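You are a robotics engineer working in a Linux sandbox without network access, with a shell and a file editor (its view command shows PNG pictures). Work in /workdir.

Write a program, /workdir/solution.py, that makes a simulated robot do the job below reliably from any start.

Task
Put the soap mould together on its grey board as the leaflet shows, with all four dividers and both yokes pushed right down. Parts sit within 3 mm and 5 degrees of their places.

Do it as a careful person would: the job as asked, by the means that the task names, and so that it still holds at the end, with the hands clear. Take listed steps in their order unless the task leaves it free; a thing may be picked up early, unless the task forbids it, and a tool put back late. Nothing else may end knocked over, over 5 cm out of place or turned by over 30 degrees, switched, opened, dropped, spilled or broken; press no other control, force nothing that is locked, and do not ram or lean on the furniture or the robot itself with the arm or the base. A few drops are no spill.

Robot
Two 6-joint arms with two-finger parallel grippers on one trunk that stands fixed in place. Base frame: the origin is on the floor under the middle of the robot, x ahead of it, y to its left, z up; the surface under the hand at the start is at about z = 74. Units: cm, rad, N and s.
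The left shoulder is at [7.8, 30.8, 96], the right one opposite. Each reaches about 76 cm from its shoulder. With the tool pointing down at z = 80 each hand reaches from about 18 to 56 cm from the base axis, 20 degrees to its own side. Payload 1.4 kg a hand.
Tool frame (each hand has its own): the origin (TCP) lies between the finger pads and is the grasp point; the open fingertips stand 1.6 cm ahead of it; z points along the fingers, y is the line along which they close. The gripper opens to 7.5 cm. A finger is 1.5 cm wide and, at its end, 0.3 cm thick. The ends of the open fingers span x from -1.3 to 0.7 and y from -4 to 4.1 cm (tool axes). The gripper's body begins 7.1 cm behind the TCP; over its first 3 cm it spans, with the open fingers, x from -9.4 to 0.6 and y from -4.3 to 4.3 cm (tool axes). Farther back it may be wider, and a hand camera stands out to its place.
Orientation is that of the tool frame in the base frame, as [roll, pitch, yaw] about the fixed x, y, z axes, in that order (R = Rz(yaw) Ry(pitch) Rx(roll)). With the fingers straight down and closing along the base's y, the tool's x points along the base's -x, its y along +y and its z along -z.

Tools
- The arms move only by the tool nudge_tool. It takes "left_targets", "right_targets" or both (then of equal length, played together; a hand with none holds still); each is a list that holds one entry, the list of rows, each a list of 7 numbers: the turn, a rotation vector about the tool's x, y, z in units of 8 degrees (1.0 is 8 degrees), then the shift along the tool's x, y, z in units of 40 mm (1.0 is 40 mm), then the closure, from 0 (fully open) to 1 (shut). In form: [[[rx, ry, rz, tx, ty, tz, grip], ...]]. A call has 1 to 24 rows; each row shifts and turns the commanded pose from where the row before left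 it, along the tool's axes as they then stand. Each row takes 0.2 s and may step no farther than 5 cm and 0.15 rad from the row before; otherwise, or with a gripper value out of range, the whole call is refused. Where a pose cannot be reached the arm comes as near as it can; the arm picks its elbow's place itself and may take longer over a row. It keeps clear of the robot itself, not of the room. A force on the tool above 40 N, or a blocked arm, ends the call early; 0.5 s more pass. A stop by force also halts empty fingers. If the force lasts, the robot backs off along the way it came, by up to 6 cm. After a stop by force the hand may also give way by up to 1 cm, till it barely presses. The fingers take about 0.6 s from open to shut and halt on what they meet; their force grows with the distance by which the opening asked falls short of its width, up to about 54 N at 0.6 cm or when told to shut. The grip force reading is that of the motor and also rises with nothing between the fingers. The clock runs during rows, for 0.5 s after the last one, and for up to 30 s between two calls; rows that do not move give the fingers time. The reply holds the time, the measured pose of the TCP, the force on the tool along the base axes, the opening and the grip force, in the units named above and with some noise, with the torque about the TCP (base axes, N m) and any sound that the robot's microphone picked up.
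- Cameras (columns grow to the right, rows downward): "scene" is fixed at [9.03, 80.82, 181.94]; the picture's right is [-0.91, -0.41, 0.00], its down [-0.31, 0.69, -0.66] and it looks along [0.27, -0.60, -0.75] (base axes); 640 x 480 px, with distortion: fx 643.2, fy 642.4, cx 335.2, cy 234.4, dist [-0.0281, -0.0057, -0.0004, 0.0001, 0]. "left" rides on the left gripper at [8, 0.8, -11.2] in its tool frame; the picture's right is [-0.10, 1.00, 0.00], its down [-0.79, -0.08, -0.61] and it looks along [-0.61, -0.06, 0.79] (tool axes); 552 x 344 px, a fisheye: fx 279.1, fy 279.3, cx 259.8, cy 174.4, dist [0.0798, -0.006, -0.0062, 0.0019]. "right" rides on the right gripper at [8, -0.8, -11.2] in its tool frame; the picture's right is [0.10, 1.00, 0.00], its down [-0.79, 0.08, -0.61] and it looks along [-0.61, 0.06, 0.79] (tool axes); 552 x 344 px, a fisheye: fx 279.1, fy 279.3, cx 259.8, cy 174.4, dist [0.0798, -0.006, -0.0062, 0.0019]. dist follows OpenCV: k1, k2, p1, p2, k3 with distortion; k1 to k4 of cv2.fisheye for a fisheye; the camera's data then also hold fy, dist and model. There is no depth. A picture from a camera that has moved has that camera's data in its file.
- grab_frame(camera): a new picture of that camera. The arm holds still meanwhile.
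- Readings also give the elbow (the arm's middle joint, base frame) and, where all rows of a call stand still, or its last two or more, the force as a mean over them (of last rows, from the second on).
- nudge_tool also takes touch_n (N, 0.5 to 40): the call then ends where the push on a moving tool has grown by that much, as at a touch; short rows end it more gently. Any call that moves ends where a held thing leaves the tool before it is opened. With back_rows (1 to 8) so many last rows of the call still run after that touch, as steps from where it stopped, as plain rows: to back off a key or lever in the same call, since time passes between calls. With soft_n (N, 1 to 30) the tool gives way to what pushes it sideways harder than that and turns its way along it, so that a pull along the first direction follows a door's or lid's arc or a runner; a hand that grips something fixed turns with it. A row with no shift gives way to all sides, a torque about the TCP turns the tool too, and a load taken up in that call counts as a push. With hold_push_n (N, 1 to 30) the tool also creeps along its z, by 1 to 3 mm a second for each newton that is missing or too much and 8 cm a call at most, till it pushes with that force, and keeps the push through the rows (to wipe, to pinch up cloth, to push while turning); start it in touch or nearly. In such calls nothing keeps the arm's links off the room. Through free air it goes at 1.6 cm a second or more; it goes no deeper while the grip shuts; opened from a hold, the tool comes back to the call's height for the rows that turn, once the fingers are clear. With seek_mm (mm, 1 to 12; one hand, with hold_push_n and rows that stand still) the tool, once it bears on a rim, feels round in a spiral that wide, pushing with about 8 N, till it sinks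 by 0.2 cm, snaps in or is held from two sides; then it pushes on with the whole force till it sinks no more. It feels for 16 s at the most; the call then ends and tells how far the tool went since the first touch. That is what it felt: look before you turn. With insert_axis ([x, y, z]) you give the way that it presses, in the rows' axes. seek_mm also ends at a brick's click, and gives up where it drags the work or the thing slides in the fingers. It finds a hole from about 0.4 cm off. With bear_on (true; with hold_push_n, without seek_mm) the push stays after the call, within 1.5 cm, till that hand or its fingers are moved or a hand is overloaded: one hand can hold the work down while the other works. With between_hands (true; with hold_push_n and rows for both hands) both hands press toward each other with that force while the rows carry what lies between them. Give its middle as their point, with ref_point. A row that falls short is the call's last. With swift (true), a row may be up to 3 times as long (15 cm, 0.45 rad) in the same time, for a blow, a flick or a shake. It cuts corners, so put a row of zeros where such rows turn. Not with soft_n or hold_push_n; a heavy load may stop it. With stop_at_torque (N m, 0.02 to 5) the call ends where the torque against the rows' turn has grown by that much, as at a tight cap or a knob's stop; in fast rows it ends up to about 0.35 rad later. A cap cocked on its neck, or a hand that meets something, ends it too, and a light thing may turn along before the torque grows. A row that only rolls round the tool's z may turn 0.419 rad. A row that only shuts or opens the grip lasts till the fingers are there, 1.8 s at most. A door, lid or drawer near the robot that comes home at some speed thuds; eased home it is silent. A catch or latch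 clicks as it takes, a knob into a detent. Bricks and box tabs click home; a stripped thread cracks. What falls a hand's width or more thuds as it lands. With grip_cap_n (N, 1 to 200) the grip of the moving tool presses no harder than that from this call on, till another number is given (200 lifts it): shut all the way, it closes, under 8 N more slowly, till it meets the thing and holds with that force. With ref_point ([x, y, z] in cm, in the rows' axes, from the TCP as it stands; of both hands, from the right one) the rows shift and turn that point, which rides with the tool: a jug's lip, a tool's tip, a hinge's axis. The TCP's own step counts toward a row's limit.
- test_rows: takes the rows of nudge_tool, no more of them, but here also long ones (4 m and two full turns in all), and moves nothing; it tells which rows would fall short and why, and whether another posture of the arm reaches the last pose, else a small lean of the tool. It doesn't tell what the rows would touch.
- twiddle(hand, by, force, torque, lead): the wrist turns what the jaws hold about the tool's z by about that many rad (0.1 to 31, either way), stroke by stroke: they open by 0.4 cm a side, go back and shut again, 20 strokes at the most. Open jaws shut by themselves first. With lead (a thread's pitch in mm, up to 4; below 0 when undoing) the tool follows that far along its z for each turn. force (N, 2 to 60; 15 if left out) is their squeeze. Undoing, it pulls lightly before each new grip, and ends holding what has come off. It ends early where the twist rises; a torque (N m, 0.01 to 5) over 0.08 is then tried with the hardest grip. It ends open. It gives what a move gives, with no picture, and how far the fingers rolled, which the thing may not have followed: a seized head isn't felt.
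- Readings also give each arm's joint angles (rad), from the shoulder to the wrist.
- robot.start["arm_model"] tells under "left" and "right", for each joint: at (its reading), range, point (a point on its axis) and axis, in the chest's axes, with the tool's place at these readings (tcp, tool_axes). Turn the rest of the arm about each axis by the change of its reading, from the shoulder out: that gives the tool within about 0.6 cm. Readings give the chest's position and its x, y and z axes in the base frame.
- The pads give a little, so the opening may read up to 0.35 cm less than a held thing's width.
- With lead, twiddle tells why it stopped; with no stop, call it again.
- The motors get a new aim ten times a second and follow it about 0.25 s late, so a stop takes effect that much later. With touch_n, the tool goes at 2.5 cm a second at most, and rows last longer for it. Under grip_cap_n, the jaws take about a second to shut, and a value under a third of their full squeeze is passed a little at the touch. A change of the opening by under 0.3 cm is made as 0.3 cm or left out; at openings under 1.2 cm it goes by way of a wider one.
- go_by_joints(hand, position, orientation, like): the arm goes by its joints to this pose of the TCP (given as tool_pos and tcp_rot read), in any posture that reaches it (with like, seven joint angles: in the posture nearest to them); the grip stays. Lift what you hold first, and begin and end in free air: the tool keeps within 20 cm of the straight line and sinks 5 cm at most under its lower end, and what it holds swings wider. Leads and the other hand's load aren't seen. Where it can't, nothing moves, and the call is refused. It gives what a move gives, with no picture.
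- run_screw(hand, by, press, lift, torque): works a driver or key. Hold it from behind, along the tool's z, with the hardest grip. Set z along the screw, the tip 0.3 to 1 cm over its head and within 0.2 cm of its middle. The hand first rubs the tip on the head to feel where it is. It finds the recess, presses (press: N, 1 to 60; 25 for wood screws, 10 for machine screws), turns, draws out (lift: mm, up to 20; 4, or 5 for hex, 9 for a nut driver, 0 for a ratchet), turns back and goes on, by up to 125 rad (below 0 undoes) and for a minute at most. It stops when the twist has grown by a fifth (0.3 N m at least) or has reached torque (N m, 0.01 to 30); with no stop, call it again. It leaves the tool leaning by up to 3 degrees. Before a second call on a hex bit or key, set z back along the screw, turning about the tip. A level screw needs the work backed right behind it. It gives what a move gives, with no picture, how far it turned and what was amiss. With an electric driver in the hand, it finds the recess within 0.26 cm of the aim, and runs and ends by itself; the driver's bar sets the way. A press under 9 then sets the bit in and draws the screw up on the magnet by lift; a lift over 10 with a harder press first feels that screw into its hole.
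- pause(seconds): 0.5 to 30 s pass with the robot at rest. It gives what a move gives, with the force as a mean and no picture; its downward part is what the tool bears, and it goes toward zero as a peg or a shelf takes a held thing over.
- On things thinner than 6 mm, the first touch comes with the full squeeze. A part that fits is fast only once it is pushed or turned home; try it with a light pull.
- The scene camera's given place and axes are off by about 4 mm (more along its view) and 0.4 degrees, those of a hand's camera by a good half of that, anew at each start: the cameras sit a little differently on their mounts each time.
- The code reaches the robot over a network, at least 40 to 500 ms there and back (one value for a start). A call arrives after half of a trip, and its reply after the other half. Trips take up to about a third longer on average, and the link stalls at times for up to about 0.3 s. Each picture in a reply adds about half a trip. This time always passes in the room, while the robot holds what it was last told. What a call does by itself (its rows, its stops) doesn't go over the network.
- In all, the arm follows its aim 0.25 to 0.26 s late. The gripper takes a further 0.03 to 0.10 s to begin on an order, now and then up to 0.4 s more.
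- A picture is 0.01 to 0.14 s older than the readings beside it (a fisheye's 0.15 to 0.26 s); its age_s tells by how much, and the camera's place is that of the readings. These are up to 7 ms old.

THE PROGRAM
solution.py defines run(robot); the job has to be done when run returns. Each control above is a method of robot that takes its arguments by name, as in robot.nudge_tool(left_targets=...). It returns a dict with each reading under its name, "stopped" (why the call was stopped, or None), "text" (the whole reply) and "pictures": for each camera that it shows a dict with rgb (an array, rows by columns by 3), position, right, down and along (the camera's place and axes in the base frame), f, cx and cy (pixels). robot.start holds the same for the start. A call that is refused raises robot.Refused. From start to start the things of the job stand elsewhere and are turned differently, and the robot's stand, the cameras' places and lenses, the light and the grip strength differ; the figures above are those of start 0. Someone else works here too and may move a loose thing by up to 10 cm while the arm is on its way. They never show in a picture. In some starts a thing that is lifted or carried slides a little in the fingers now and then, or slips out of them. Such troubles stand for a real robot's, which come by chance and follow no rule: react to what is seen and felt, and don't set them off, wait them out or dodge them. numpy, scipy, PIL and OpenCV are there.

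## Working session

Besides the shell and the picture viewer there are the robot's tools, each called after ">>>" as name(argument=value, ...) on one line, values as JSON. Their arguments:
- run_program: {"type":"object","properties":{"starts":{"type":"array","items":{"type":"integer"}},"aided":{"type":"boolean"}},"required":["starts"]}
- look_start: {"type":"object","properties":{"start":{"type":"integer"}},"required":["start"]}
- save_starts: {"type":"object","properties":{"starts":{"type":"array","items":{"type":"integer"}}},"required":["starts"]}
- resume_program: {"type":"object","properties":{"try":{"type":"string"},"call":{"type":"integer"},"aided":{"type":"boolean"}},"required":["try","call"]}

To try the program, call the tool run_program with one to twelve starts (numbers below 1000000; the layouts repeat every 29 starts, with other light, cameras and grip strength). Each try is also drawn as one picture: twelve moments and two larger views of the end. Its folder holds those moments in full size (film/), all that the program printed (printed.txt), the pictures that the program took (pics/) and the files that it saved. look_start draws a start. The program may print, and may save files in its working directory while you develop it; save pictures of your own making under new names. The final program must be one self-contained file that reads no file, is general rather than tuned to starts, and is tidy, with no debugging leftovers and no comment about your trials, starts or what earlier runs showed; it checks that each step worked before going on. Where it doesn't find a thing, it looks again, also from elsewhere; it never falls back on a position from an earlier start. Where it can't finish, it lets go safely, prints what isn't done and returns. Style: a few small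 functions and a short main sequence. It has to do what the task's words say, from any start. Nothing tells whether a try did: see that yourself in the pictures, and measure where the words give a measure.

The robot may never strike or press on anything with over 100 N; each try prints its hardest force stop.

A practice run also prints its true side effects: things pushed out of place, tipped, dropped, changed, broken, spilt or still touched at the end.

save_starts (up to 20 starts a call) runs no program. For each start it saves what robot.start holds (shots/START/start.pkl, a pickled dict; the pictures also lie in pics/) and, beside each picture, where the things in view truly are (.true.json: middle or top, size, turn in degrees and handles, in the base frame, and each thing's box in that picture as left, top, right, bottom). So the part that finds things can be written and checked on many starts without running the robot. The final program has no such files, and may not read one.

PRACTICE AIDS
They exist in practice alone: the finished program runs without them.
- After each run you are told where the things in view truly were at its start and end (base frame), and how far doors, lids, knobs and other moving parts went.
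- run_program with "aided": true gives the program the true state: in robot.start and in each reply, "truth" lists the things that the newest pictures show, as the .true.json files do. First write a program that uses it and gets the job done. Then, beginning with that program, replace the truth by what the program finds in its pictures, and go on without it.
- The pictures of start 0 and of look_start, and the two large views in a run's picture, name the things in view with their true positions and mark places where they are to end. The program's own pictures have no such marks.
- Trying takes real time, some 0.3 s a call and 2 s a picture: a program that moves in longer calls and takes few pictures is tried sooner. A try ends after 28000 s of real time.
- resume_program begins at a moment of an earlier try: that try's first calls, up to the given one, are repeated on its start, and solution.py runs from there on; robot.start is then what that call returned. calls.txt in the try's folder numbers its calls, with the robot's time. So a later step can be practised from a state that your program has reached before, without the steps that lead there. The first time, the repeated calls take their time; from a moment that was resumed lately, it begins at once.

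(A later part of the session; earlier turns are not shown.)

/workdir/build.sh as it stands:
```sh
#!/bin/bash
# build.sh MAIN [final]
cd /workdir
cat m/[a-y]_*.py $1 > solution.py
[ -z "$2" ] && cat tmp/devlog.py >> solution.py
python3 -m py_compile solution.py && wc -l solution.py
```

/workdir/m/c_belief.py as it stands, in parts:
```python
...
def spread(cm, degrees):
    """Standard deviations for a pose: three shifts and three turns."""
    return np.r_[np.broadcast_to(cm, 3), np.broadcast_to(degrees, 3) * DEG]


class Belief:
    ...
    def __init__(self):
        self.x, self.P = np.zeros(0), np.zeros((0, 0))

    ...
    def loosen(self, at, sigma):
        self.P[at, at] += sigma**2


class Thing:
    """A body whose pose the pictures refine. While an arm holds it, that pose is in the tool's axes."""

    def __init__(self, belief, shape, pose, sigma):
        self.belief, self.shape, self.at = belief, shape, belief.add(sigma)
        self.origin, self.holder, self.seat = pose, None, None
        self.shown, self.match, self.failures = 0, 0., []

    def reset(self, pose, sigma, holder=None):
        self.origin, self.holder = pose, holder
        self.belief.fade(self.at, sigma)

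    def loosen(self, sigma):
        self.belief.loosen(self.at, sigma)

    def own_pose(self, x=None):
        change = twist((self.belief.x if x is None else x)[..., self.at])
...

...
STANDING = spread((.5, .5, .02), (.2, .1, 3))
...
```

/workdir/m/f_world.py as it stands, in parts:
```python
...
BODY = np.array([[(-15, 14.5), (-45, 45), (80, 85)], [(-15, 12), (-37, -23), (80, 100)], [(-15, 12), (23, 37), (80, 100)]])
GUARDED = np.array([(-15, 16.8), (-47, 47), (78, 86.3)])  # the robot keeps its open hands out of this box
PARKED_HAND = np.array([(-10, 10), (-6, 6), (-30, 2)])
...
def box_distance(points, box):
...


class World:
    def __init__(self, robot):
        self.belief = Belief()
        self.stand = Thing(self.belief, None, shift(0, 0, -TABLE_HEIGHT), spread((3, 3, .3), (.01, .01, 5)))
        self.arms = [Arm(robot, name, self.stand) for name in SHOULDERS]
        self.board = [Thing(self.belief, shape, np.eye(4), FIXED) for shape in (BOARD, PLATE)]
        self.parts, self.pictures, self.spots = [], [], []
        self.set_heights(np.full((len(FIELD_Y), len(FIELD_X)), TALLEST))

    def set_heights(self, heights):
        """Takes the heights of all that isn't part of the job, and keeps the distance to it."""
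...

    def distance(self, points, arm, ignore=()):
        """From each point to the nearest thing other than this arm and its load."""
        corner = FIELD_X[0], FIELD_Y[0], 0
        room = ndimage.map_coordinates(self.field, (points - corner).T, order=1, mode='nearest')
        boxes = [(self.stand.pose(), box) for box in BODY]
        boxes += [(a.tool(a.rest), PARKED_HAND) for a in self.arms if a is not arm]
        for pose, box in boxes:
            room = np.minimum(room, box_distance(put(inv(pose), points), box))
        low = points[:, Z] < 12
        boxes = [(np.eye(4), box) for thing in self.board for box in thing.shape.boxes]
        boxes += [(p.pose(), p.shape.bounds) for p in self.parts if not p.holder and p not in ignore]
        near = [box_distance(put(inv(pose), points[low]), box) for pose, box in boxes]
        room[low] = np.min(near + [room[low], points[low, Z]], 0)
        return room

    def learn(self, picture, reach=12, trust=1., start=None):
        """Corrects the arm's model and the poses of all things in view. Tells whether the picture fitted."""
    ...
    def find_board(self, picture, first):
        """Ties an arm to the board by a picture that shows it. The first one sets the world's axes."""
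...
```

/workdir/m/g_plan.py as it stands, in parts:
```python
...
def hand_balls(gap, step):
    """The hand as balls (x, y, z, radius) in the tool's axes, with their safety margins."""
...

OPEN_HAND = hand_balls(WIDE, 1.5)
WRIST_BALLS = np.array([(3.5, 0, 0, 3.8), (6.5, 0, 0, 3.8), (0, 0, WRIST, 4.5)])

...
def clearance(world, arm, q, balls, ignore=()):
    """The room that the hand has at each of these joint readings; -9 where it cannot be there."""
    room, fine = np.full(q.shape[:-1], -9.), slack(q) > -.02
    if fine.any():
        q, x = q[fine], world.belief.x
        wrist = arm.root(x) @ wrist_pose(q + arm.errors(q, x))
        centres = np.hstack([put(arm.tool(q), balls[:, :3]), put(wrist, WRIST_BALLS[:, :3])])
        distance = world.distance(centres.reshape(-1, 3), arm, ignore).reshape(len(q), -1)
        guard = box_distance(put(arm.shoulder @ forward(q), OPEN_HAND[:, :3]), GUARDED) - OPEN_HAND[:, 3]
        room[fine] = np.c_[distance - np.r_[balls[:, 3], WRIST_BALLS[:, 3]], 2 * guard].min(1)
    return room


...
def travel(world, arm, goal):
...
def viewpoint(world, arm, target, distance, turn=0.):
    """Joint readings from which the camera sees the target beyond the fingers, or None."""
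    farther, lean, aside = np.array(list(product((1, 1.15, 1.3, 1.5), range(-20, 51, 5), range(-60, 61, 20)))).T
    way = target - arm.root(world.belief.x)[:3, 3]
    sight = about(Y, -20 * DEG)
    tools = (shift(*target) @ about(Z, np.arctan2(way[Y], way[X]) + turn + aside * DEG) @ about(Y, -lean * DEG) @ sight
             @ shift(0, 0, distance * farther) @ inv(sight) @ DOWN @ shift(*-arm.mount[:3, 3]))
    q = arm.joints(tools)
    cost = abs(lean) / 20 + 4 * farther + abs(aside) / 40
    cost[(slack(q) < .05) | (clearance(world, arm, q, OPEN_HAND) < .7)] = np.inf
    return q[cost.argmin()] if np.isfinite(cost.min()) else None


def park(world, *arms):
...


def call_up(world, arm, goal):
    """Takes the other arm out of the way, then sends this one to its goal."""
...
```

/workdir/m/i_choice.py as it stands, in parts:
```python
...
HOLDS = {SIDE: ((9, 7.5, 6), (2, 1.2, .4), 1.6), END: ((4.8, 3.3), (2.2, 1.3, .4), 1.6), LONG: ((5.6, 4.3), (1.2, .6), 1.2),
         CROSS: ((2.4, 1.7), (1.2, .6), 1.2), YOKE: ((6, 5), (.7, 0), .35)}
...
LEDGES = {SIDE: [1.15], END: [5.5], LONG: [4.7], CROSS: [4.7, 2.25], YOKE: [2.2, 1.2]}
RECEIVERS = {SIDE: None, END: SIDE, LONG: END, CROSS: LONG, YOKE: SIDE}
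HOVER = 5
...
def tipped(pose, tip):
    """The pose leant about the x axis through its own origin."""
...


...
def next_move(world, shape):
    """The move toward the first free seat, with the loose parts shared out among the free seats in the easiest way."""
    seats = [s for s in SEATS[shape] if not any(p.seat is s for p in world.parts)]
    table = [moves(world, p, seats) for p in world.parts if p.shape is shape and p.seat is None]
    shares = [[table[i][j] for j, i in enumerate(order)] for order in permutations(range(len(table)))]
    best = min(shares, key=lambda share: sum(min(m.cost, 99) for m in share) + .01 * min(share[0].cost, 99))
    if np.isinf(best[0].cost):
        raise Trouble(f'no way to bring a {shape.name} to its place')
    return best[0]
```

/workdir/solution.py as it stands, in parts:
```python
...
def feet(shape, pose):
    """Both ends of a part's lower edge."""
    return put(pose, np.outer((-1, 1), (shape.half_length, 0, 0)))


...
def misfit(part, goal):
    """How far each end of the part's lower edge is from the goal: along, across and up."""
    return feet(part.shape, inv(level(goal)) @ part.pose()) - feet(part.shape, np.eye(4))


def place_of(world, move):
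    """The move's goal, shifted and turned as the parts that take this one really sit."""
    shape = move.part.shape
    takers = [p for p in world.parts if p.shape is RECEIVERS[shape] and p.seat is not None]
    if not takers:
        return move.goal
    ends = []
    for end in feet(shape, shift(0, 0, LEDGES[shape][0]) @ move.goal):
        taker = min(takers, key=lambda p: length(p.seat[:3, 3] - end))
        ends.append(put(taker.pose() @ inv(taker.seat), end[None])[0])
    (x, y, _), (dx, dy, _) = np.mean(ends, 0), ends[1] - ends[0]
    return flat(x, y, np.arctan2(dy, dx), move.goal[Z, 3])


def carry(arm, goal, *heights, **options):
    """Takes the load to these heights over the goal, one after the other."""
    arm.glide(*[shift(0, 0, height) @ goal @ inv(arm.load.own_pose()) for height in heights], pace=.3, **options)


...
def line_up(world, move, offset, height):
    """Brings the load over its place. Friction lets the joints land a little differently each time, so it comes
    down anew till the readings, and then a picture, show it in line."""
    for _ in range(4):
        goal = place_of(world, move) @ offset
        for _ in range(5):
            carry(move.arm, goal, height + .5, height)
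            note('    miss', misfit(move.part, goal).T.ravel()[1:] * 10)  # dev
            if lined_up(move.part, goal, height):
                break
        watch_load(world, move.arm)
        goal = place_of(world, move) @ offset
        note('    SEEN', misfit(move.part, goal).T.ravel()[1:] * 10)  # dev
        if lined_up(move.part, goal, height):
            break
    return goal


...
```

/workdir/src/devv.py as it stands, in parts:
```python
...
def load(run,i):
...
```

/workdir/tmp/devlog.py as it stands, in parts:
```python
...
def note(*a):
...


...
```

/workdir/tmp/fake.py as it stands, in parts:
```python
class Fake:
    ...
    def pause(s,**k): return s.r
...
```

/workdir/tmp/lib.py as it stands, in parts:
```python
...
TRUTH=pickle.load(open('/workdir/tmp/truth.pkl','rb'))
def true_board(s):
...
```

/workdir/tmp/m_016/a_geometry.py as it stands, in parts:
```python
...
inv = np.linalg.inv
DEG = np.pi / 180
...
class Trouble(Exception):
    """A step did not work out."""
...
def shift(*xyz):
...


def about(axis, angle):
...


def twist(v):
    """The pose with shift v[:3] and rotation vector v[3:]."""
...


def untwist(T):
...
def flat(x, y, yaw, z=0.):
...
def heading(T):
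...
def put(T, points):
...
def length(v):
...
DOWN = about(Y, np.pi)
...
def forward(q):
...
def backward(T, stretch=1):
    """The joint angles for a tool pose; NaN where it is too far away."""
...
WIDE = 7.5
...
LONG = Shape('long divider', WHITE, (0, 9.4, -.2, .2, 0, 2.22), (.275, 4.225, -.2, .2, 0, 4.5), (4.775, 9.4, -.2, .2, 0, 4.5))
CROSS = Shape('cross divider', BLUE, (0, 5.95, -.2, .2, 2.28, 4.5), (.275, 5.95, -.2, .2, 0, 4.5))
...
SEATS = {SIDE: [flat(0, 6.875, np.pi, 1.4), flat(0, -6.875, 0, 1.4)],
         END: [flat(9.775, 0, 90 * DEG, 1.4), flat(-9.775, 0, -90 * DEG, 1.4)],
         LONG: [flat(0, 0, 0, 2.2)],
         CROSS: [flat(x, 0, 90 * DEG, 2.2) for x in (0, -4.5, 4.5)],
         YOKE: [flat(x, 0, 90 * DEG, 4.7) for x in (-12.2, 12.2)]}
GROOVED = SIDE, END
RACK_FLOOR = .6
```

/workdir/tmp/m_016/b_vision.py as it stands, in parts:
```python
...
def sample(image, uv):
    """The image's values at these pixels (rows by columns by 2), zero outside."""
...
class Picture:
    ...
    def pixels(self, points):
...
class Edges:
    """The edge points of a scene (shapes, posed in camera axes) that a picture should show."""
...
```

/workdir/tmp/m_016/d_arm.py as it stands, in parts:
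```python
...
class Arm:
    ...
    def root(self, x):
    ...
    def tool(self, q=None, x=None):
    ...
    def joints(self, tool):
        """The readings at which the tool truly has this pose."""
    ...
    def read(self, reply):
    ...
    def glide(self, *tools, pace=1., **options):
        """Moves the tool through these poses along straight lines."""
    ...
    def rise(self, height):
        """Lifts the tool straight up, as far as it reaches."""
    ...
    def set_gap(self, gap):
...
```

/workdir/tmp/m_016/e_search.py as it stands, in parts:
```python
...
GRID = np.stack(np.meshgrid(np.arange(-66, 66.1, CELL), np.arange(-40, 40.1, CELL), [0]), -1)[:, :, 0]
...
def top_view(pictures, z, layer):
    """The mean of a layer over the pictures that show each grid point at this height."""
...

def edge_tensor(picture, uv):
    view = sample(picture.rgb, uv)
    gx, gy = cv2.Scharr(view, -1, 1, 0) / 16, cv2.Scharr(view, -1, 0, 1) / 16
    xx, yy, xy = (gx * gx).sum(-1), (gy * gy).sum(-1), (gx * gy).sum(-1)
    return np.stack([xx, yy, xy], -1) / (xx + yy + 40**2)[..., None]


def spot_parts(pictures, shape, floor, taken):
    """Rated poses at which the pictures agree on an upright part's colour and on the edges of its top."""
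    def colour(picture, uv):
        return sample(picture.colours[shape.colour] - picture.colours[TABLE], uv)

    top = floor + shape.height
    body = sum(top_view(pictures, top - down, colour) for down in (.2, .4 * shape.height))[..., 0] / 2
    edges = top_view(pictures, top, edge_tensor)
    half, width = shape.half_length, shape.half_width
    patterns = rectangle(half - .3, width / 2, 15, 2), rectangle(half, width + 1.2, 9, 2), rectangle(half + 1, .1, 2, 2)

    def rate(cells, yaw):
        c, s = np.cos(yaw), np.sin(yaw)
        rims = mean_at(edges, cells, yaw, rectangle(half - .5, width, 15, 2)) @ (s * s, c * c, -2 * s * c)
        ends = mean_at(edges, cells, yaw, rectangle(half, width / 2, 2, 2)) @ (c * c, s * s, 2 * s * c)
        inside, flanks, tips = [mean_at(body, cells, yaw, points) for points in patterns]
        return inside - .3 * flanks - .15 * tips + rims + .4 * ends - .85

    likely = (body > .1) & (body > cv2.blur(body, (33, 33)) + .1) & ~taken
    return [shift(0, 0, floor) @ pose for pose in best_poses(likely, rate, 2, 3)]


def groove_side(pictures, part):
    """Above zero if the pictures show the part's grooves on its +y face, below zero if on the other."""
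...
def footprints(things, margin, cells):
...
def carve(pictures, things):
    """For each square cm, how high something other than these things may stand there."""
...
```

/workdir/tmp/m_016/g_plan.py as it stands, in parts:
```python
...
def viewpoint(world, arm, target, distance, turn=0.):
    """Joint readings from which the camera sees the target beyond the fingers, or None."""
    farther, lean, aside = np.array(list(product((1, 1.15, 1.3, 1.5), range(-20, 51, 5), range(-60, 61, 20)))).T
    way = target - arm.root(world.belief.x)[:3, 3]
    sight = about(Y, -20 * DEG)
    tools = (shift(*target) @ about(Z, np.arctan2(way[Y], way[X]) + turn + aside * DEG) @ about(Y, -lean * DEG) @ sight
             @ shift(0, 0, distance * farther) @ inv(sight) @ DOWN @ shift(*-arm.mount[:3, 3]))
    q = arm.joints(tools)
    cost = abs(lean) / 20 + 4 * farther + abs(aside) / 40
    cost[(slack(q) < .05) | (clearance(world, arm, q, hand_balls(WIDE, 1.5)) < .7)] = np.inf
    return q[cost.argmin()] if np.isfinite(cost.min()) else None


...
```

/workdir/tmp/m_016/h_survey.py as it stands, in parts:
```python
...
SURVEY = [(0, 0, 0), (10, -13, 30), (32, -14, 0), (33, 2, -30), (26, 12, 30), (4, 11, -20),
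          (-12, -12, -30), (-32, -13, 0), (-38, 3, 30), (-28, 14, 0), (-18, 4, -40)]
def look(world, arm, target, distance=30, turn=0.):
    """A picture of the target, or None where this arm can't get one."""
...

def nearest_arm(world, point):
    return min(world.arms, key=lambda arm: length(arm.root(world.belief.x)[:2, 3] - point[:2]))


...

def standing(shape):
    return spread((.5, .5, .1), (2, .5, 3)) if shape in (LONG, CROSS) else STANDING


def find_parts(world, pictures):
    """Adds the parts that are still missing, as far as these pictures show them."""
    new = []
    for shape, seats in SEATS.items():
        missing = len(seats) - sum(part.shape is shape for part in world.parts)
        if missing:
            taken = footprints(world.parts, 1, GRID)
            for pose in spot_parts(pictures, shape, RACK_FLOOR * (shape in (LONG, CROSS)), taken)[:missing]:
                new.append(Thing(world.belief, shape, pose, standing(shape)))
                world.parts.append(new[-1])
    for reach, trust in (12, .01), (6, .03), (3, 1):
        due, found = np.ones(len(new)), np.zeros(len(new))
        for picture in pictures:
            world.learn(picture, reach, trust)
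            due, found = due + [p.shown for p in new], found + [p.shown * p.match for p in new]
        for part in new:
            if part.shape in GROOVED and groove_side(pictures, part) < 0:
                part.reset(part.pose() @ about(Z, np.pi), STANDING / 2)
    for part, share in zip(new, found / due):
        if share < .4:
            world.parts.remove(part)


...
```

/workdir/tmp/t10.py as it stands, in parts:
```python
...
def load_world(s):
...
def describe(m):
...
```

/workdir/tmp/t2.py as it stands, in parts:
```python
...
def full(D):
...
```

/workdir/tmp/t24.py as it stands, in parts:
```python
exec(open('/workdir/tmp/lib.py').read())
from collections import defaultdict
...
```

```bash
cd /workdir; cat > m/j_pick.py <<'E'
# ---------------------------------------------------------------- picking up

IN_HAND = spread((.2, .05, .12), (.5, 1.5, .5))
CREEP = spread((.015, .003, .015), (.02, .4, .02))
SLID = spread((.25, .01, .5), (.1, 5, .1))
SLIDES = np.array([(0, 0, 0)] + list(product(np.arange(-4, 5) / 10, np.arange(-15, 4) / 10, np.arange(-20, 21) * .7 * DEG)))


def rate_slides(world, picture, part):
    """Ways in which the held part may have slid, and how much better each explains the picture than no slide."""
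    things, eye, own = world.board + world.parts, inv(picture.pose), part.own_pose()
    slides = np.c_[SLIDES[:, :2] @ own[:3, ::2].T, np.outer(SLIDES[:, 2], (0, 1, 0))]
    edges = Edges(picture, [(t.shape, eye @ t.pose()) for t in things], [things.index(part)])
    if edges.crisp.sum() < 4:
        return slides, np.zeros(len(slides))
    tensor = edge_tensor(cv2.GaussianBlur(picture.rgb, (0, 0), .8))
    tensor /= cv2.dilate(tensor[..., 0] + tensor[..., 1], np.ones((5, 5)))[..., None] + 8**2
    uv = picture.pixels(put(eye @ part.holder.tool() @ twist(slides) @ own, edges.points[edges.crisp]))
    (nx, ny), weight = edges.normal[edges.crisp].T, edges.weight[edges.crisp]
    crosswise = abs(ny) > .7
    weight /= np.where(crosswise, max(weight @ crosswise, 8), 2 * max(weight @ ~crosswise, 8))
    support = (sample(tensor, uv) * np.c_[nx * nx, ny * ny, 2 * nx * ny]).sum(-1) @ weight
    return slides, support - support[0] - .03 * length(slides / SLID)**2


def watch_load(world, arm, creep=CREEP):
    """Finds out how the part now sits in the fingers. A slide has to show against two backgrounds."""
    part, support = arm.load, 0
    part.loosen(creep)
    for other in world.parts:
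        other.loosen(SEATED / 3 * (other.seat is not None))
    for look_again in True, False:
        picture = arm.picture()
        world.learn(picture, 12)
        slides, rating = rate_slides(world, picture, part)
        support = support + rating
        note('  load', part.shown, round(part.match, 2), 'open', arm.opening, untwist(part.own_pose() @ inv(part.origin)) / spread(1, 1), round(rating.max(), 2))  # dev
        if support.max() < (.2 if look_again else .4):
            return
        if look_again:
            arm.rise(1.5)
    note('  SLID', slides[support.argmax()] / spread(1, 1))  # dev
    part.loosen(SLID)
    start = world.belief.x.copy()
    start[part.at] += slides[support.argmax()]
    world.learn(picture, 3, start=start)
    note('  load', part.shown, round(part.match, 2), 'open', arm.opening, untwist(part.own_pose() @ inv(part.origin)) / spread(1, 1))  # dev


def check_view(world, arm, sure=None):
    """Takes a picture with an empty hand, and forgets the parts that are not where they should be."""
    for part in world.parts:
        part.loosen(standing(part.shape) / (2 if part is sure else 10) if part.seat is None else SEATED / 2)
    world.learn(arm.picture(), 20)
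    gone = [p for p in world.parts if p.match < .2 and p.shown > 50 or p is sure and p.match < .4]
    for part in gone:
        note('  GONE', part.shape.name, part.shown, part.match)  # dev
        world.forget(part)
    if gone:
        raise Trouble(f'a {gone[0].shape.name} is not where it was')


def pick(world, move):
    part, arm = move.part, move.arm
    arm.gap = move.gap
    grip = part.pose() @ tipped(move.grasp, move.tip)
    call_up(world, arm, arm.joints(shift(0, 0, HOVER) @ grip))
    for _ in range(3):
        check_view(world, arm, part)
        note('  seen', part.shown, round(part.match, 2), untwist(inv(grip) @ part.pose() @ tipped(move.grasp, move.tip)) / spread(1, 1))  # dev
        grip = part.pose() @ tipped(move.grasp, move.tip)
        if length((arm.tool() - grip)[:2, 3]) < .4:
            break
        arm.glide(shift(0, 0, HOVER) @ grip)
    arm.glide(grip, free=False)
    note('  down', untwist(inv(grip) @ arm.tool()) / spread(1, 1))  # dev
    if (arm.tool() - grip)[Z, 3] < .8:
        arm.set_gap(0)
    if abs(arm.opening + .07 - 2 * part.shape.half_width) > .2:
        arm.set_gap(move.gap)
        arm.rise(HOVER)
        raise Trouble(f'the fingers did not get hold of the {part.shape.name}')
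    off = untwist(inv(grip) @ arm.tool()) * (1, 0, 1, 0, 1, 0)
    part.reset(inv(move.grasp @ twist(off)), IN_HAND, arm)
    arm.load, part.seat = part, None
    arm.rise(5.5)
    watch_load(world, arm)


E
cat > m/k_insert.py <<'E'
# ---------------------------------------------------------------- putting in

SEATED = spread((.06, .06, .03), (.8, .2, .3))
LET_GO = spread((.1, .1, .25), (2, 1, .7))
SEARCH = [(0, 0), (0, 0), (0, 0), (0, .05), (0, -.05), (.08, 0), (-.08, 0), (0, .1), (0, -.1), (0, 0), (.17, 0), (-.17, 0)]


def feet(shape, pose):
    """Both ends of a part's lower edge."""
    return put(pose, np.outer((-1, 1), (shape.half_length, 0, 0)))


def level(pose):
    return flat(*pose[:2, 3], heading(pose), pose[Z, 3])


def misfit(part, goal):
    """How far each end of the part's lower edge is from the goal: along, across and up."""
    return (feet(part.shape, inv(level(goal)) @ part.pose()) - feet(part.shape, np.eye(4))).T


def place_of(world, move):
    """The move's goal, shifted and turned as the parts that take this one really sit."""
    shape = move.part.shape
    takers = [p for p in world.parts if p.shape is RECEIVERS[shape] and p.seat is not None]
    if not takers:
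        return move.goal
    ends = []
    for end in feet(shape, shift(0, 0, LEDGES[shape][0]) @ move.goal):
        taker = min(takers, key=lambda p: length(p.seat[:3, 3] - end))
        ends.append(put(taker.pose() @ inv(taker.seat), end[None])[0])
    (x, y, _), (dx, dy, _) = np.mean(ends, 0), ends[1] - ends[0]
    return flat(x, y, np.arctan2(dy, dx), move.goal[Z, 3])


def carry(arm, goal, *heights, **options):
    """Takes the load to these heights over the goal, one after the other."""
    arm.glide(*[shift(0, 0, height) @ goal @ inv(arm.load.own_pose()) for height in heights], pace=.3, **options)


def lined_up(part, goal, height):
    along, across, up = misfit(part, goal)
    return abs(along.mean()) < .08 and abs(across).max() < .05 and abs(up - height).max() < .25


def line_up(world, move, offset, height):
    """Brings the load over its place. Friction lets the joints land a little differently each time, so it comes
    down anew till the readings, and then a picture, show it in line."""
    for _ in range(3):
        goal = place_of(world, move) @ offset
        for _ in range(4):
            carry(move.arm, goal, height + .5, height)
            note('    miss', misfit(move.part, goal).ravel()[1:] * 10)  # dev
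            if lined_up(move.part, goal, height):
                break
        watch_load(world, move.arm)
        goal = place_of(world, move) @ offset
        note('    SEEN', misfit(move.part, goal).ravel()[1:] * 10)  # dev
        if lined_up(move.part, goal, height):
            break
    return goal


def sink(arm, goal, *heights):
    """Lowers the load step by step, till something holds it up."""
    for height in heights:
        carry(arm, goal, height, free=False)
        note('  sink', round(height, 2), misfit(arm.load, goal).ravel()[1:] * 10)  # dev
        if misfit(arm.load, goal)[Z].mean() > height + .38:
            break


def pass_ledge(world, move, ledge):
    part, arm = move.part, move.arm
    for along, across in SEARCH:
        goal = line_up(world, move, shift(along, across, 0), ledge + .45)
        sink(arm, goal, ledge - .65, ledge - 1.3)
        watch_load(world, arm, 3 * CREEP)
        note('  DIP', ledge, misfit(part, place_of(world, move)).ravel()[1:] * 10, along, across)  # dev
        if misfit(part, goal)[Z].max() < ledge - .68:
            return
        arm.rise(max(.3, ledge + .6 - misfit(part, goal)[Z].min()))
    raise Trouble(f'the {part.shape.name} does not go in')


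def let_go(world, arm, play, seat):
    part = arm.load
    pose = level(part.pose())
    arm.set_gap(2 * part.shape.half_width + play)
    if seat is None:
        part.reset(pose, LET_GO)
    else:
        part.reset(seat, LET_GO)
    arm.load, part.seat = None, seat
    arm.rise(HOVER)
    check_view(world, arm, part)
    for p in world.parts:  # dev
        if p.seat is not None: note('  LEFT', p.shape.name, p.shown, round(p.match, 2), untwist(inv(p.seat) @ p.pose()) / spread(.1, 1))  # dev


def insert(world, move):
    part, arm, ledges = move.part, move.arm, LEDGES[move.part.shape]
    travel(world, arm, arm.joints(shift(0, 0, ledges[0] + 1.7) @ move.goal @ inv(part.own_pose())))
    watch_load(world, arm)
    for ledge in ledges:
        if misfit(part, move.goal)[Z].max() > ledge - .68:
            pass_ledge(world, move, ledge)
    goal = place_of(world, move)
    sink(arm, goal, *np.arange(-.5, ledges[-1] - 1.3, 1.3)[::-1])
    watch_load(world, arm, 3 * CREEP)
    note('  DOWN', misfit(part, goal).ravel()[1:] * 10)  # dev
    let_go(world, arm, HOLDS[part.shape][2], move.seat)


def shelve(world, move):
    part, arm = move.part, move.arm
    travel(world, arm, arm.joints(shift(0, 0, 2) @ move.goal @ inv(part.own_pose())))
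    watch_load(world, arm)
    sink(arm, move.goal, .3, -.3)
    let_go(world, arm, 2, None)


E
python3 - <<'E'
def sub(f,*pairs):
    s=open('m/'+f).read()
    for a,b in pairs:
        assert s.count(a)==1,(f,a,s.count(a)); s=s.replace(a,b)
    open('m/'+f,'w').write(s)
sub('e_search.py',
("""def edge_tensor(picture, uv):
    view = sample(picture.rgb, uv)
    gx, gy = cv2.Scharr(view, -1, 1, 0) / 16, cv2.Scharr(view, -1, 0, 1) / 16
    xx, yy, xy = (gx * gx).sum(-1), (gy * gy).sum(-1), (gx * gy).sum(-1)
    return np.stack([xx, yy, xy], -1) / (xx + yy + 40**2)[..., None]
""","""def edge_tensor(image):
    gx, gy = cv2.Scharr(image, -1, 1, 0) / 16, cv2.Scharr(image, -1, 0, 1) / 16
    return np.stack([(gx * gx).sum(-1), (gy * gy).sum(-1), (gx * gy).sum(-1)], -1)


def edge_layer(picture, uv):
    tensor = edge_tensor(sample(picture.rgb, uv))
    return tensor / (tensor[..., :1] + tensor[..., 1:2] + 40**2)
"""),("top_view(pictures, top, edge_tensor)","top_view(pictures, top, edge_layer)"))
sub('f_world.py',
("        self.parts, self.pictures, self.spots = [], [], []\n","        self.parts, self.pictures, self.last_seen = [], [], []\n"),
("    def distance(self,","""    def forget(self, part):
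        self.last_seen.append(part.pose()[:3, 3])
        self.parts.remove(part)
        if part.holder:
            part.holder.load = None

    def distance(self,"""))
s=open('m/h_survey.py').read()
a=s.index("def find_parts(")
s=s[:a]+'''def missing(world):
    return [shape for shape, seats in SEATS.items() for _ in seats[sum(p.shape is shape for p in world.parts):]]


def free_seats(world, shape):
    return [seat for seat in SEATS[shape] if not any(p.seat is seat for p in world.parts)]


def try_parts(world, pictures, guesses):
    """Keeps those of the guessed parts (shape, pose, seat) that the pictures bear out."""
    new = [Thing(world.belief, shape, pose, standing(shape) if seat is None else LET_GO, seat)
           for shape, pose, seat in guesses]
    world.parts += new
    for reach, trust in ((12, .01), (6, .03), (3, 1)) if new else ():
        due, found = np.ones(len(new)), np.zeros(len(new))
        for picture in pictures:
            world.learn(picture, reach, trust)
            due, found = due + [p.shown for p in new], found + [p.shown * p.match for p in new]
        for part in new:
            if part.shape in GROOVED and part.seat is None and groove_side(pictures, part) < 0:
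                part.reset(part.pose() @ about(Z, np.pi), STANDING / 2)
        for part, share in list(zip(new, found / due)):
            note('  guess', reach, part.shape.name, round(share, 2), part.pose()[:3, 3]) if len(new) < 5 else 0  # dev
            if share < .4 and reach == 3:
                world.parts.remove(part)


def find_parts(world, pictures):
    """Adds the parts that are still missing, as far as these pictures show them standing loose."""
    taken, shapes = footprints(world.parts, 1, GRID), missing(world)
    try_parts(world, pictures, [(shape, pose, None) for shape in SEATS if shape in shapes for pose in
                                spot_parts(pictures, shape, RACK_FLOOR * (shape in (LONG, CROSS)), taken)[:shapes.count(shape)]])


def take_stock(world):
    """Finds the board, the parts and what stands in the way."""
    world.pictures = survey(world)
    for picture in world.pictures:
        world.learn(picture, 6, .03)
    find_parts(world, world.pictures)
    world.set_heights(carve(world.pictures, world.board + world.parts))


def search(world):
    """Looks for missing parts: round where they were last seen, then all over the table."""
    near = [(x + dx, y + dy, turn) for x, y, _ in world.last_seen[-1:] for dx, dy, turn in ((0, 0, 0), (8, -4, 40), (-8, 3, -40))]
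    pictures = []
    for spots in near, SURVEY:
        if missing(world):
            pictures += look_round(world, spots)
            for shape in set(missing(world)):
                for seat in free_seats(world, shape):
                    if shape in missing(world):
                        try_parts(world, pictures, [(shape, seat, seat)])
            find_parts(world, pictures)
    world.pictures += pictures
    world.set_heights(carve(world.pictures, world.board + world.parts))
    if missing(world):
        raise Trouble(f'a {missing(world)[0].name} was not found')


'''
a=s.index("def nearest_arm("); b=s.index("def standing(")
s=s[:a]+'''def reach_to(world, arm, spot):
    return length(arm.root(world.belief.x)[:2, 3] - spot[:2])


def look_round(world, spots):
    """Pictures of these spots (x, y, turn of the hand), each by the nearest arm that is tied to the board."""
    arms, pictures = [arm for arm in world.arms if arm.tied], []
    for arm, spot in product(arms, spots):
        if arm is min(arms, key=lambda other: reach_to(world, other, spot)):
            pictures += sight(world, arm, spot)
    return pictures


def sight(world, arm, spot):
    picture = look(world, arm, (*spot[:2], 2), 30, spot[2] * DEG)
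    if picture:
        world.learn(picture, 20, .01)
    return [picture] if picture else []


def survey(world):
    right, left = world.arms
    find_board(world, right)
    nearer_left = [spot for spot in SURVEY if reach_to(world, left, spot) < reach_to(world, right, spot)]
    pictures = look_round(world, [spot for spot in SURVEY if spot not in nearer_left])
    for turn in (0, -40, 40) if nearer_left else ():
        picture = look(world, left, (-3, 0, 0), 32, turn * DEG)
        if picture and world.find_board(picture, False):
            pictures.append(picture)
            break
    return pictures + look_round(world, nearer_left)


'''+s[b:]
open('m/h_survey.py','w').write(s)
sub('c_belief.py',("def __init__(self, belief, shape, pose, sigma):","def __init__(self, belief, shape, pose, sigma, seat=None):"),("= pose, None, None","= pose, None, seat"))
sub('i_choice.py',("    seats = [s for s in SEATS[shape] if not any(p.seat is s for p in world.parts)]\n","    seats = free_seats(world, shape)\n"))
E
cat > tmp/x6.py <<'E'
def run(robot):
    world = World(robot)
    take_stock(world)
    troubles = 0
    while troubles < 5:
        move = None
        try:
            if missing(world):
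                search(world)
            shapes = [shape for shape in SEATS if free_seats(world, shape)]
            if not shapes:
                break
            move = next_move(world, shapes[0])
            note(describe(move))  # dev
            pick(world, move)
            (shelve if move.seat is None else insert)(world, move)
        except Trouble as trouble:
            print(trouble); note('TROUBLE', trouble)
            troubles += 1 + 9 * ('not found' in str(trouble))
            if move:
                move.part.failures.append(move)
            for arm in world.arms:
                arm.read(robot.pause(seconds=.7))
                if arm.load and arm.opening < .15:
                    note('DROPPED', arm.load.pose()[:3, 3])
                    world.forget(arm.load)
                    arm.rise(3)
                    arm.set_gap(WIDE)
                elif arm.load:
                    return
    park(world, *world.arms)
E
./build.sh tmp/x6.py; python3 tmp/t10.py 0 2 4 6 8 10 11 14 16 18 20 22 24 26 28 > tmp/o1.txt & python3 tmp/t10.py 1 3 5 7 9 12 13 15 17 19 21 23 25 27 > tmp/o2.txt; wait; sort -n tmp/o1.txt tmp/o2.txt | sed 's/shallow/sh/g' | cut -c1-250
```

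```text
1371 solution.py
0 [0.2 0.4] sL6.0/35 in5 c11|sR9.0/15 t-10 c4|eR4.8/10 c1|eR3.3/35 sh tight c15|yL6.0/5 c4|yR6.0/5 c4 8
1 [0.2 0.4] sL6.0/35 in3 c10|sR9.0/20 c3|eR4.8/-5 t-20 c8|eR3.3/15 c2|yL6.0/5 c4|yR6.0/5 sh c4 8
2 [0.8 0.4] sL9.0/20 c3|sL9.0/0 c1|eR4.8/0 c1|eR4.8/20 c3|yL6.0/0 c4|yR6.0/0 c4 10
3 [0.2 0.2] sL9.0/10 c3|sL9.0/0 c1|eR4.8/0 t-10 c2|eR4.8/5 c1|yL6.0/5 t-20 sh c7|yR6.0/0 c4 10
4 [0.2 0.4] sL6.0/30 in3 c9|sL9.0/0 c1|eR4.8/15 t-20 c6|eR4.8/20 c3|yL6.0/5 sh c4|yR6.0/0 c4 7
5 [0.2 0.4] sL6.0/35 in5 c12|sL9.0/5 c1|eR4.8/5 c1|eR3.3/20 c3|yL6.0/10 sh c4|yR6.0/5 sh c4 6
6 [0.2 0.3] sR9.0/10 c4|sR9.0/0 c1|eR4.8/0 t-20 c4|no way to bring a end to its place|yR6.0/0 c1|yR5.0/25 t20 sh c12 12
7 [0.1 0.5] sL9.0/15 c2|sR7.5/15 t-10 c6|eR4.8/-5 c1|eR4.8/20 c3|yL6.0/5 sh c4|yR6.0/0 c4 12
8 [0.1 0.6] sL9.0/15 c2|sL9.0/0 c1|eR4.8/0 c1|eR3.3/15 c3|yL6.0/0 c4|yR6.0/0 c4 6
9 [0.1 0.5] sL9.0/15 c4|sL9.0/0 c1|eR4.8/-10 t-20 c9|eR3.3/15 t10 c5|yL6.0/0 c4|yR6.0/0 c4 8
10 [0.2 0.5] sL9.0/15 c3|sL9.0/0 c1|eR4.8/15 t-20 sh c8|eR3.3/15 c2|yL6.0/0 c4|yR6.0/0 c4 15
11 [0.2 0.5] sR9.0/0 t10 c2|sL9.0/-5 c1|eR4.8/-15 c2|eR4.8/0 c1|yL6.0/0 c4|no way to bring a yoke to its place 8
12 [0.1 0.5] sL7.5/15 c3|sL9.0/0 c1|eR4.8/5 t-20 c4|eR3.3/20 c3|yL6.0/15 sh c5|yR6.0/0 c4 14
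13 [0.2 0.3] sL6.0/30 tight in5 c16|sL9.0/5 c1|eR4.8/0 c3|eR3.3/15 c2|yL6.0/5 c4|yR6.0/0 c4 10
14 [0.1 0.6] sL9.0/10 c1|sL9.0/0 c1|eR4.8/0 c1|eR4.8/5 c1|yL6.0/0 c4|yR6.0/0 c4 11
15 [0.2 0.5] sR9.0/15 tight c5|sL9.0/5 c1|eR4.8/0 c1|eR3.3/0 tight c5|yL6.0/5 c4|yR6.0/0 c4 7
16 [0.2 0.5] sL6.0/35 in5 c11|sL9.0/5 c1|eR4.8/5 c1|eR3.3/20 t10 c5|yL6.0/5 c4|yR6.0/5 sh c4 8
17 [0.2 0.5] sL6.0/10 c3|sL9.0/0 c1|eR4.8/0 c1|eR4.8/5 c12*|eL4.8/5 c1|yL6.0/0 c4|yR6.0/0 c4 12
18 [0.1 0.6] sL6.0/20 c5|sL9.0/0 c1|eR4.8/0 c1|eR4.8/20 sh c7|yL6.0/0 c4|yR6.0/0 sh c4 7
19 [0.2 0.4] sR6.0/30 c7|sL9.0/5 c1|eR4.8/5 c2|eR4.8/20 c5|yL6.0/5 sh c4|yR6.0/0 c4 7
20 [0.2 0.4] sL6.0/20 c4|sL9.0/0 c1|eR4.8/5 c1|eR4.8/10 c2|yL6.0/0 c4|yR6.0/0 c4 9
21 [0.2 0.5] sL9.0/10 in3 c5|sL9.0/0 c1|eR4.8/0 c1|eR4.8/5 c1|yL6.0/0 c4|yR6.0/0 c4 7
22 [0.2 0.5] sL9.0/15 c2|sL9.0/0 c1|eR4.8/0 t-20 c4|eR4.8/5 c1|yL6.0/0 c4|yR6.0/0 c4 12
23 [0.2 0.5] sR9.0/5 c1|sR9.0/0 c1|eR4.8/0 t-10 c3|eR4.8/5 t-20 c5|yR5.0/30 c9|yR6.0/0 sh c4 10
24 [0.2 0.6] sL6.0/35 in5 c12|sL9.0/5 c1|eR4.8/-5 c2|eR3.3/15 c2|yL6.0/15 t20 sh c9|yR6.0/0 c4 8
25 [0.1 0.5] sL6.0/20 c6|sL9.0/0 c1|eR4.8/0 c1|eR4.8/10 t-10 sh tight c12|yL6.0/0 c4|yR6.0/0 sh c5 8
26 [0.2 0.6] sL9.0/0 c2|sR9.0/0 c1|eR4.8/0 t20 c15*|eR4.8/0 c1|eR4.8/5 t10 c3|yL6.0/0 c4|no way to bring a yoke to its place 12
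27 [0.2 0.3] sL7.5/35 in3 c9|sL9.0/0 c1|eR4.8/5 c1|eR3.3/15 c3|yL6.0/5 sh c4|yR6.0/0 c4 8
28 [0.2 0.6] sL6.0/10 c3|sL9.0/0 c1|eR4.8/5 c1|eR4.8/20 t10 c5|yL6.0/0 c4|yR6.0/0 c4 6
```

```bash
cd /workdir; cat > tmp/x5.py <<'E'
def run(robot):
    import pickle
    world = World(robot); out = []
    arm = world.arms[0]
    travel(world, world.arms[1], world.arms[1].rest)
    for gap in 7.5, 3.5, 2.3:
        arm.set_gap(gap)
        here = arm.shoulder @ forward(arm.aim)
        for z, yaw, tip in product((76.5, 79, 82, 85), (0, 30, 65, 90, 115), (0, 15, 30)):
            R = about(Y, tip * DEG) @ about(Z, yaw * DEG) @ DOWN
            poses = np.array([here] + [shift(x, -12, z) @ R for x in np.r_[34, np.linspace(28, 14.5, 23)]])
            steps = untwist(inv(poses[:-1]) @ poses[1:])
            rows = np.c_[steps[:, 3:] / (8 * DEG), steps[:, :3] / 4, np.full(len(steps), 1 - gap / WIDE)]
            out.append((gap, z, yaw, tip, poses, robot.test_rows(**{arm.name + '_targets': [rows.tolist()]})['text']))
    pickle.dump(out, open('probe.pkl', 'wb'))
E
./build.sh tmp/x5.py final
```

```text
1301 solution.py
```

>>> run_program(starts=[14], aided=true)

```text
start 14: the program ran to its end; ended at 58 s after 184 calls; force stops 0; side effects: none; picture: runs/018_start14/film.png
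truly, at the start (base frame, cm): mould side middle [40.8, 28.1, 76.8], turned -6.0 degrees; mould end middle [29.4, -41.1, 76.7], turned -110.0 degrees; yoke middle [42.8, 20.3, 75.5], turned -81.0 degrees; mould side middle [37.1, 11.9, 76.8], turned 179.0 degrees; mould end middle [28.7, -24.7, 76.7], turned 165.0 degrees; yoke middle [26.5, -1.8, 75.5], turned -170.0 degrees; long divider middle [47.0, -28.3, 76.9], turned 0.0 degrees; cross divider middle [47.0, -32.1, 76.9], turned -90.0 degrees; cross divider middle [47.0, -35.9, 76.9], turned -90.0 degrees; cross divider middle [47.0, -39.7, 76.9], turned -90.0 degrees; leaflet middle [62.6, -5.0, 88.7], turned -90.0 degrees; red coupling middle [25.7, 43.9, 74.9], turned 180.0 degrees; scent can middle [53.7, 38.0, 83.0], turned -90.0 degrees; yellow coupling middle [30.7, 43.9, 74.9], turned 180.0 degrees
truly, at the end (base frame, cm): mould side middle [40.8, 28.1, 76.8], turned -6.0 degrees; mould end middle [29.4, -41.1, 76.7], turned -110.0 degrees; yoke middle [42.8, 20.3, 75.5], turned -81.0 degrees; mould side middle [37.1, 11.9, 76.8], turned 179.0 degrees; mould end middle [28.7, -24.7, 76.7], turned 165.0 degrees; yoke middle [26.5, -1.8, 75.5], turned -170.0 degrees; long divider middle [47.0, -28.3, 76.9], turned 0.0 degrees; cross divider middle [47.0, -32.1, 76.9], turned -90.0 degrees; cross divider middle [47.0, -35.9, 76.9], turned -90.0 degrees; cross divider middle [47.0, -39.7, 76.9], turned -90.0 degrees; red coupling middle [25.7, 43.9, 74.9], turned 180.0 degrees; yellow coupling middle [30.7, 43.9, 74.9], turned 180.0 degrees; green coupling middle [35.7, 43.9, 74.9], turned 180.0 degrees; blue coupling middle [40.3, 43.9, 74.9], turned -180.0 degrees; scent can middle [53.7, 38.0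, 83.0], turned -90.0 degrees; colour can middle [53.7, 51.0, 83.0], turned -90.0 degrees
```

```bash
cd /workdir; cat > tmp/t16.py <<'E'
exec(open('/workdir/tmp/lib.py').read())
import re
P=pickle.load(open('runs/018_start14/probe.pkl','rb')); D={}
for gap,z,yaw,tip,poses,text in P:
    m=re.search(r"\(row (\d+): ([^;]*); short by ([\d.]+)",text)
    if m and 'body' in m[2] and int(m[1])>1:
        T=poses[int(m[1])].copy(); T[0,3]+=float(m[3]); D[gap,z,yaw,tip]=T
pickle.dump(D,open('tmp/probe2.pkl','wb'))
for z,tip in product((76.5,79,82,85),(0,15,30)):
    print(z,tip,' | '.join(' '.join('%.1f'%D[g,z,yaw,tip][0,3] if (g,z,yaw,tip) in D else ' -- ' for g in (7.5,3.5,2.3))+(' (%.1f)'%(box_distance(put(D[7.5,z,yaw,tip],OPEN_HAND[:,:3]),GUARDED)-OPEN_HAND[:,3]).min() if (7.5,z,yaw,tip) in D else '') for yaw in (0,30,65,90,115)))
E
python3 tmp/t16.py
```

```text
76.5 0 17.1 17.1 17.1 (-1.2) | 20.1 19.1 18.9 (-0.7) | 22.5 20.7 20.1 (-0.2) | 22.8 20.7 20.7 (-0.2) | 26.0 24.3 24.1 (0.7)
76.5 15 16.3 16.3 16.3 (-0.1) | 18.8 17.8 17.5 (-0.6) | 20.8 19.1 18.6 (-0.5) | 21.0 19.2 18.7 (-0.6) | 24.3 22.5 22.1 (1.0)
76.5 30 15.5 15.5 15.5 (-0.1) | 18.2 17.1 16.8 (-0.5) | 19.6 18.0 17.5 (-0.6) | 20.0 18.0 17.5 (-0.3) | 22.1 20.4 19.9 (0.6)
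79 0 17.1 17.1 17.1 (-0.9) | 20.1 19.1 18.9 (-0.3) | 22.5 20.7 20.1 (-0.2) | 22.8 20.7 20.2 (-0.2) | 26.0 24.3 23.7 (0.8)
79 15 17.0 17.0 17.0 (-0.1) | 19.1 18.1 17.7 (-0.2) | 20.8 19.1 18.6 (-0.5) | 21.0 19.2 18.7 (-0.6) | 23.5 22.1 21.9 (0.2)
79 30 17.0 17.0 17.0 (-0.0) | 19.3 18.2 17.8 (-0.6) | 20.7 18.8 18.2 (-0.4) | 20.7 18.7 18.1 (-0.6) | 20.9 19.6 19.3 (-0.3)
82 0 17.0 17.0 17.0 (-0.5) | 19.7 18.8 18.5 (-0.1) | 21.6 19.9 19.4 (0.0) | 22.1 20.0 19.4 (0.0) | 23.9 22.1 21.5 (0.0)
82 15 17.5 17.5 17.5 (-0.4) | 19.4 18.5 18.1 (-0.4) | 20.7 18.9 18.5 (-0.5) | 20.7 18.8 18.3 (-0.6) | 21.9 20.2 19.8 (-0.0)
82 30 17.9 17.9 17.9 (-0.4) | 19.5 18.7 18.5 (-0.4) | 20.7 19.1 18.7 (-0.4) | 20.7 19.1 18.6 (-0.6) | 20.7 19.1 18.7 (-0.5)
85 0 17.0 17.0 17.0 (-0.5) | 19.2 18.3 18.0 (-0.3) | 20.7 18.9 18.4 (-0.2) | 20.8 18.9 18.3 (-0.2) | 21.6 19.8 19.2 (0.0)
85 15 17.5 17.5 17.5 (-0.4) | 19.4 18.5 18.1 (-0.4) | 20.7 18.9 18.5 (-0.5) | 20.7 18.9 18.3 (-0.6) | 20.9 19.3 18.8 (-0.3)
85 30 17.9 17.9 17.9 (-0.4) | 19.5 18.7 18.5 (-0.4) | 20.7 19.2 18.7 (-0.4) | 20.7 19.1 18.6 (-0.6) | 20.7 19.1 18.7 (-0.5)
```

```bash
cd /workdir; python3 - <<'E'
def sub(f,*pairs):
    s=open('m/'+f).read()
    for a,b in pairs:
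        assert s.count(a)==1,(f,a,s.count(a)); s=s.replace(a,b)
    open('m/'+f,'w').write(s)
sub('g_plan.py',("OPEN_HAND = hand_balls(WIDE, 1.5)\n",""),("clearance(world, arm, q, OPEN_HAND)","clearance(world, arm, q, hand_balls(WIDE, 1.5))"),
("OPEN_HAND[:, :3]), GUARDED) - OPEN_HAND[:, 3]","balls[:, :3]), GUARDED) - balls[:, 3]"))
sub('f_world.py',("(-15, 16.8), (-47, 47), (78, 86.3)])  # the robot keeps its open hands","(-15, 16.8), (-47, 47), (78, 85.5)])  # the robot keeps its hands"))
E
cat > tmp/t25.py <<'E'
src=open('/workdir/tmp/t10.py').read().split("if __name__")[0]; exec(src)
O=[]
for s in range(29):
    w=load_world(s); a=w.arms[0]; N=shift(22,-8,77)@about(Z,60*DEG)@DOWN; q=backward(inv(a.shoulder)@N); T=true_board(s)@a.tool(q); O.append((T-N)[:3,3])
print(np.mean(O,0),np.std(O,0),np.min(O,0),np.max(O,0)); print({s:O[s].round(1).tolist() for s in (6,11,26,23,0,25)})
for s in (6,11,26,23):
    print(s,[(t['name'][-4:],t['centre'][:2],t['yaw']) for t in TRUTH[s] if t['name'] in ('yoke','mould end','mould side','long divider')])
E
python3 tmp/t25.py; python3 tmp/t10.py 6 11 26 23 0 25| sed 's/shallow/sh/g'
```

```text
[ 0.45  0.26 -0.42] [0.48 1.   0.16] [-0.38 -1.48 -0.74] [ 1.46  2.49 -0.15]
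{6: [0.1, 1.2, -0.4], 11: [0.7, -1.5, -0.2], 26: [-0.4, 1.2, -0.4], 23: [0.8, -0.9, -0.3], 0: [-0.3, 2.5, -0.7], 25: [0.8, -0.4, -0.6]}
6 [('side', [52.3, -17.3], -44.0), (' end', [11.5, -61.2], -142.0), ('yoke', [67.2, -11.0], -36.0), ('side', [55.9, -15.6], 135.0), (' end', [9.3, -48.3], 60.0), ('yoke', [32.9, -15.7], 148.0), ('ider', [27.4, -53.3], -45.0)]
11 [('side', [34.4, 16.1], 169.0), (' end', [26.2, -33.8], -3.0), ('yoke', [31.4, 35.6], -102.0), ('side', [31.0, 25.3], 179.0), (' end', [32.5, -34.5], -13.0), ('yoke', [21.0, -5.4], -25.0), ('ider', [42.0, -23.3], 0.0)]
26 [('side', [31.0, 11.9], 6.0), (' end', [38.7, -44.3], 92.0), ('yoke', [33.0, 24.7], -96.0), ('side', [31.5, 17.5], 1.0), (' end', [21.6, -28.5], -8.0), ('yoke', [20.9, -5.0], -19.0), ('ider', [42.0, -28.3], 0.0)]
23 [('side', [53.6, -22.0], -38.0), (' end', [19.2, -50.6], 137.0), ('yoke', [67.7, -11.1], 129.0), ('side', [57.4, -18.7], 136.0), (' end', [9.1, -56.4], -152.0), ('yoke', [26.7, -32.1], -37.0), ('ider', [30.9, -56.8], -45.0)]
6 [0.2 0.3] sR9.0/10 c4|sR9.0/0 c1|eR4.8/0 t-20 c4|no way to bring a end to its place|yR6.0/0 c1|yR5.0/25 t20 sh c12 7
11 [0.2 0.5] sR9.0/0 t10 c2|sL9.0/0 c1|eR4.8/-15 c2|eR4.8/0 c1|yL6.0/0 c4|yL6.0/20 t10 sh c9 6
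26 [0.2 0.6] sL9.0/0 c1|sR9.0/5 c1|eR4.8/0 t10 c2|eR4.8/5 t10 c3|yL6.0/0 c4|yR6.0/-5 t10 sh c7 7
23 [0.2 0.5] sR9.0/5 c1|sR9.0/0 c1|eR3.3/0 t-10 c3|eR4.8/-5 t-10 c3|yR5.0/30 c9|yR6.0/0 sh c4 5
0 [0.2 0.4] sL6.0/35 in5 c11|sR9.0/15 t-10 c4|eR4.8/10 c1|eR3.3/35 sh tight c15|yL6.0/5 c4|yR6.0/5 c4 5
25 [0.1 0.5] sL6.0/20 c6|sL9.0/0 c1|eR4.8/0 c1|eR4.8/10 t-10 sh tight c12|yL6.0/0 c4|yR6.0/0 sh c5 6
```

```bash
cd /workdir; cat > tmp/x5.py <<'E'
def run(robot):
    import pickle
    world = World(robot); out = []
    arm = world.arms[0]
    arm.set_gap(3.4)
    here = arm.shoulder @ forward(arm.aim)
    for x, z, yaw, tip in product((6, 12, 16), (77, 82, 87, 92), (-150, -90, -30, 20), (0, 20)):
        R = about(X, tip * DEG) @ about(Z, yaw * DEG) @ DOWN
        poses = np.array([here, shift(25, -55, 95) @ R] + [shift(x, y, z) @ R for y in np.linspace(-62, -41, 22)])
        steps = untwist(inv(poses[:-1]) @ poses[1:])
        rows = np.c_[steps[:, 3:] / (8 * DEG), steps[:, :3] / 4, np.full(len(steps), 1 - arm.gap / WIDE)]
        out.append((x, z, yaw, tip, poses, robot.test_rows(**{arm.name + '_targets': [rows.tolist()]})['text']))
    pickle.dump(out, open('probe.pkl', 'wb'))
E
./build.sh tmp/x5.py final
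```

```text
1298 solution.py
```

>>> run_program(starts=[6], aided=true)

```text
start 6: the program ran to its end; ended at 27 s after 97 calls; force stops 0; side effects: none; picture: runs/019_start6/film.png
truly, at the start (base frame, cm): mould side middle [52.3, -17.3, 76.8], turned -44.0 degrees; mould end middle [11.5, -61.2, 76.7], turned -142.0 degrees; yoke middle [67.2, -11.0, 75.5], turned -36.0 degrees; mould side middle [55.9, -15.6, 76.8], turned 135.0 degrees; mould end middle [9.3, -48.3, 76.7], turned 60.0 degrees; yoke middle [32.9, -15.7, 75.5], turned 148.0 degrees; long divider middle [27.4, -53.3, 76.9], turned -45.0 degrees; cross divider middle [24.7, -55.9, 76.9], turned -135.0 degrees; cross divider middle [22.0, -58.6, 76.9], turned -135.0 degrees; cross divider middle [19.3, -61.3, 76.9], turned -135.0 degrees; leaflet middle [54.9, -48.3, 88.7], turned -136.0 degrees; red coupling middle [63.3, 12.8, 74.9], turned 135.0 degrees
truly, at the end (base frame, cm): mould side middle [52.3, -17.3, 76.8], turned -44.0 degrees; mould end middle [11.5, -61.2, 76.7], turned -142.0 degrees; yoke middle [67.2, -11.0, 75.5], turned -36.0 degrees; mould side middle [55.9, -15.6, 76.8], turned 135.0 degrees; mould end middle [9.3, -48.3, 76.7], turned 60.0 degrees; yoke middle [32.9, -15.7, 75.5], turned 148.0 degrees; long divider middle [27.4, -53.3, 76.9], turned -45.0 degrees; cross divider middle [24.7, -55.9, 76.9], turned -135.0 degrees; cross divider middle [22.0, -58.6, 76.9], turned -135.0 degrees; cross divider middle [19.3, -61.3, 76.9], turned -135.0 degrees; leaflet middle [54.9, -48.3, 88.7], turned -136.0 degrees; red coupling middle [63.3, 12.8, 74.9], turned 135.0 degrees
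```

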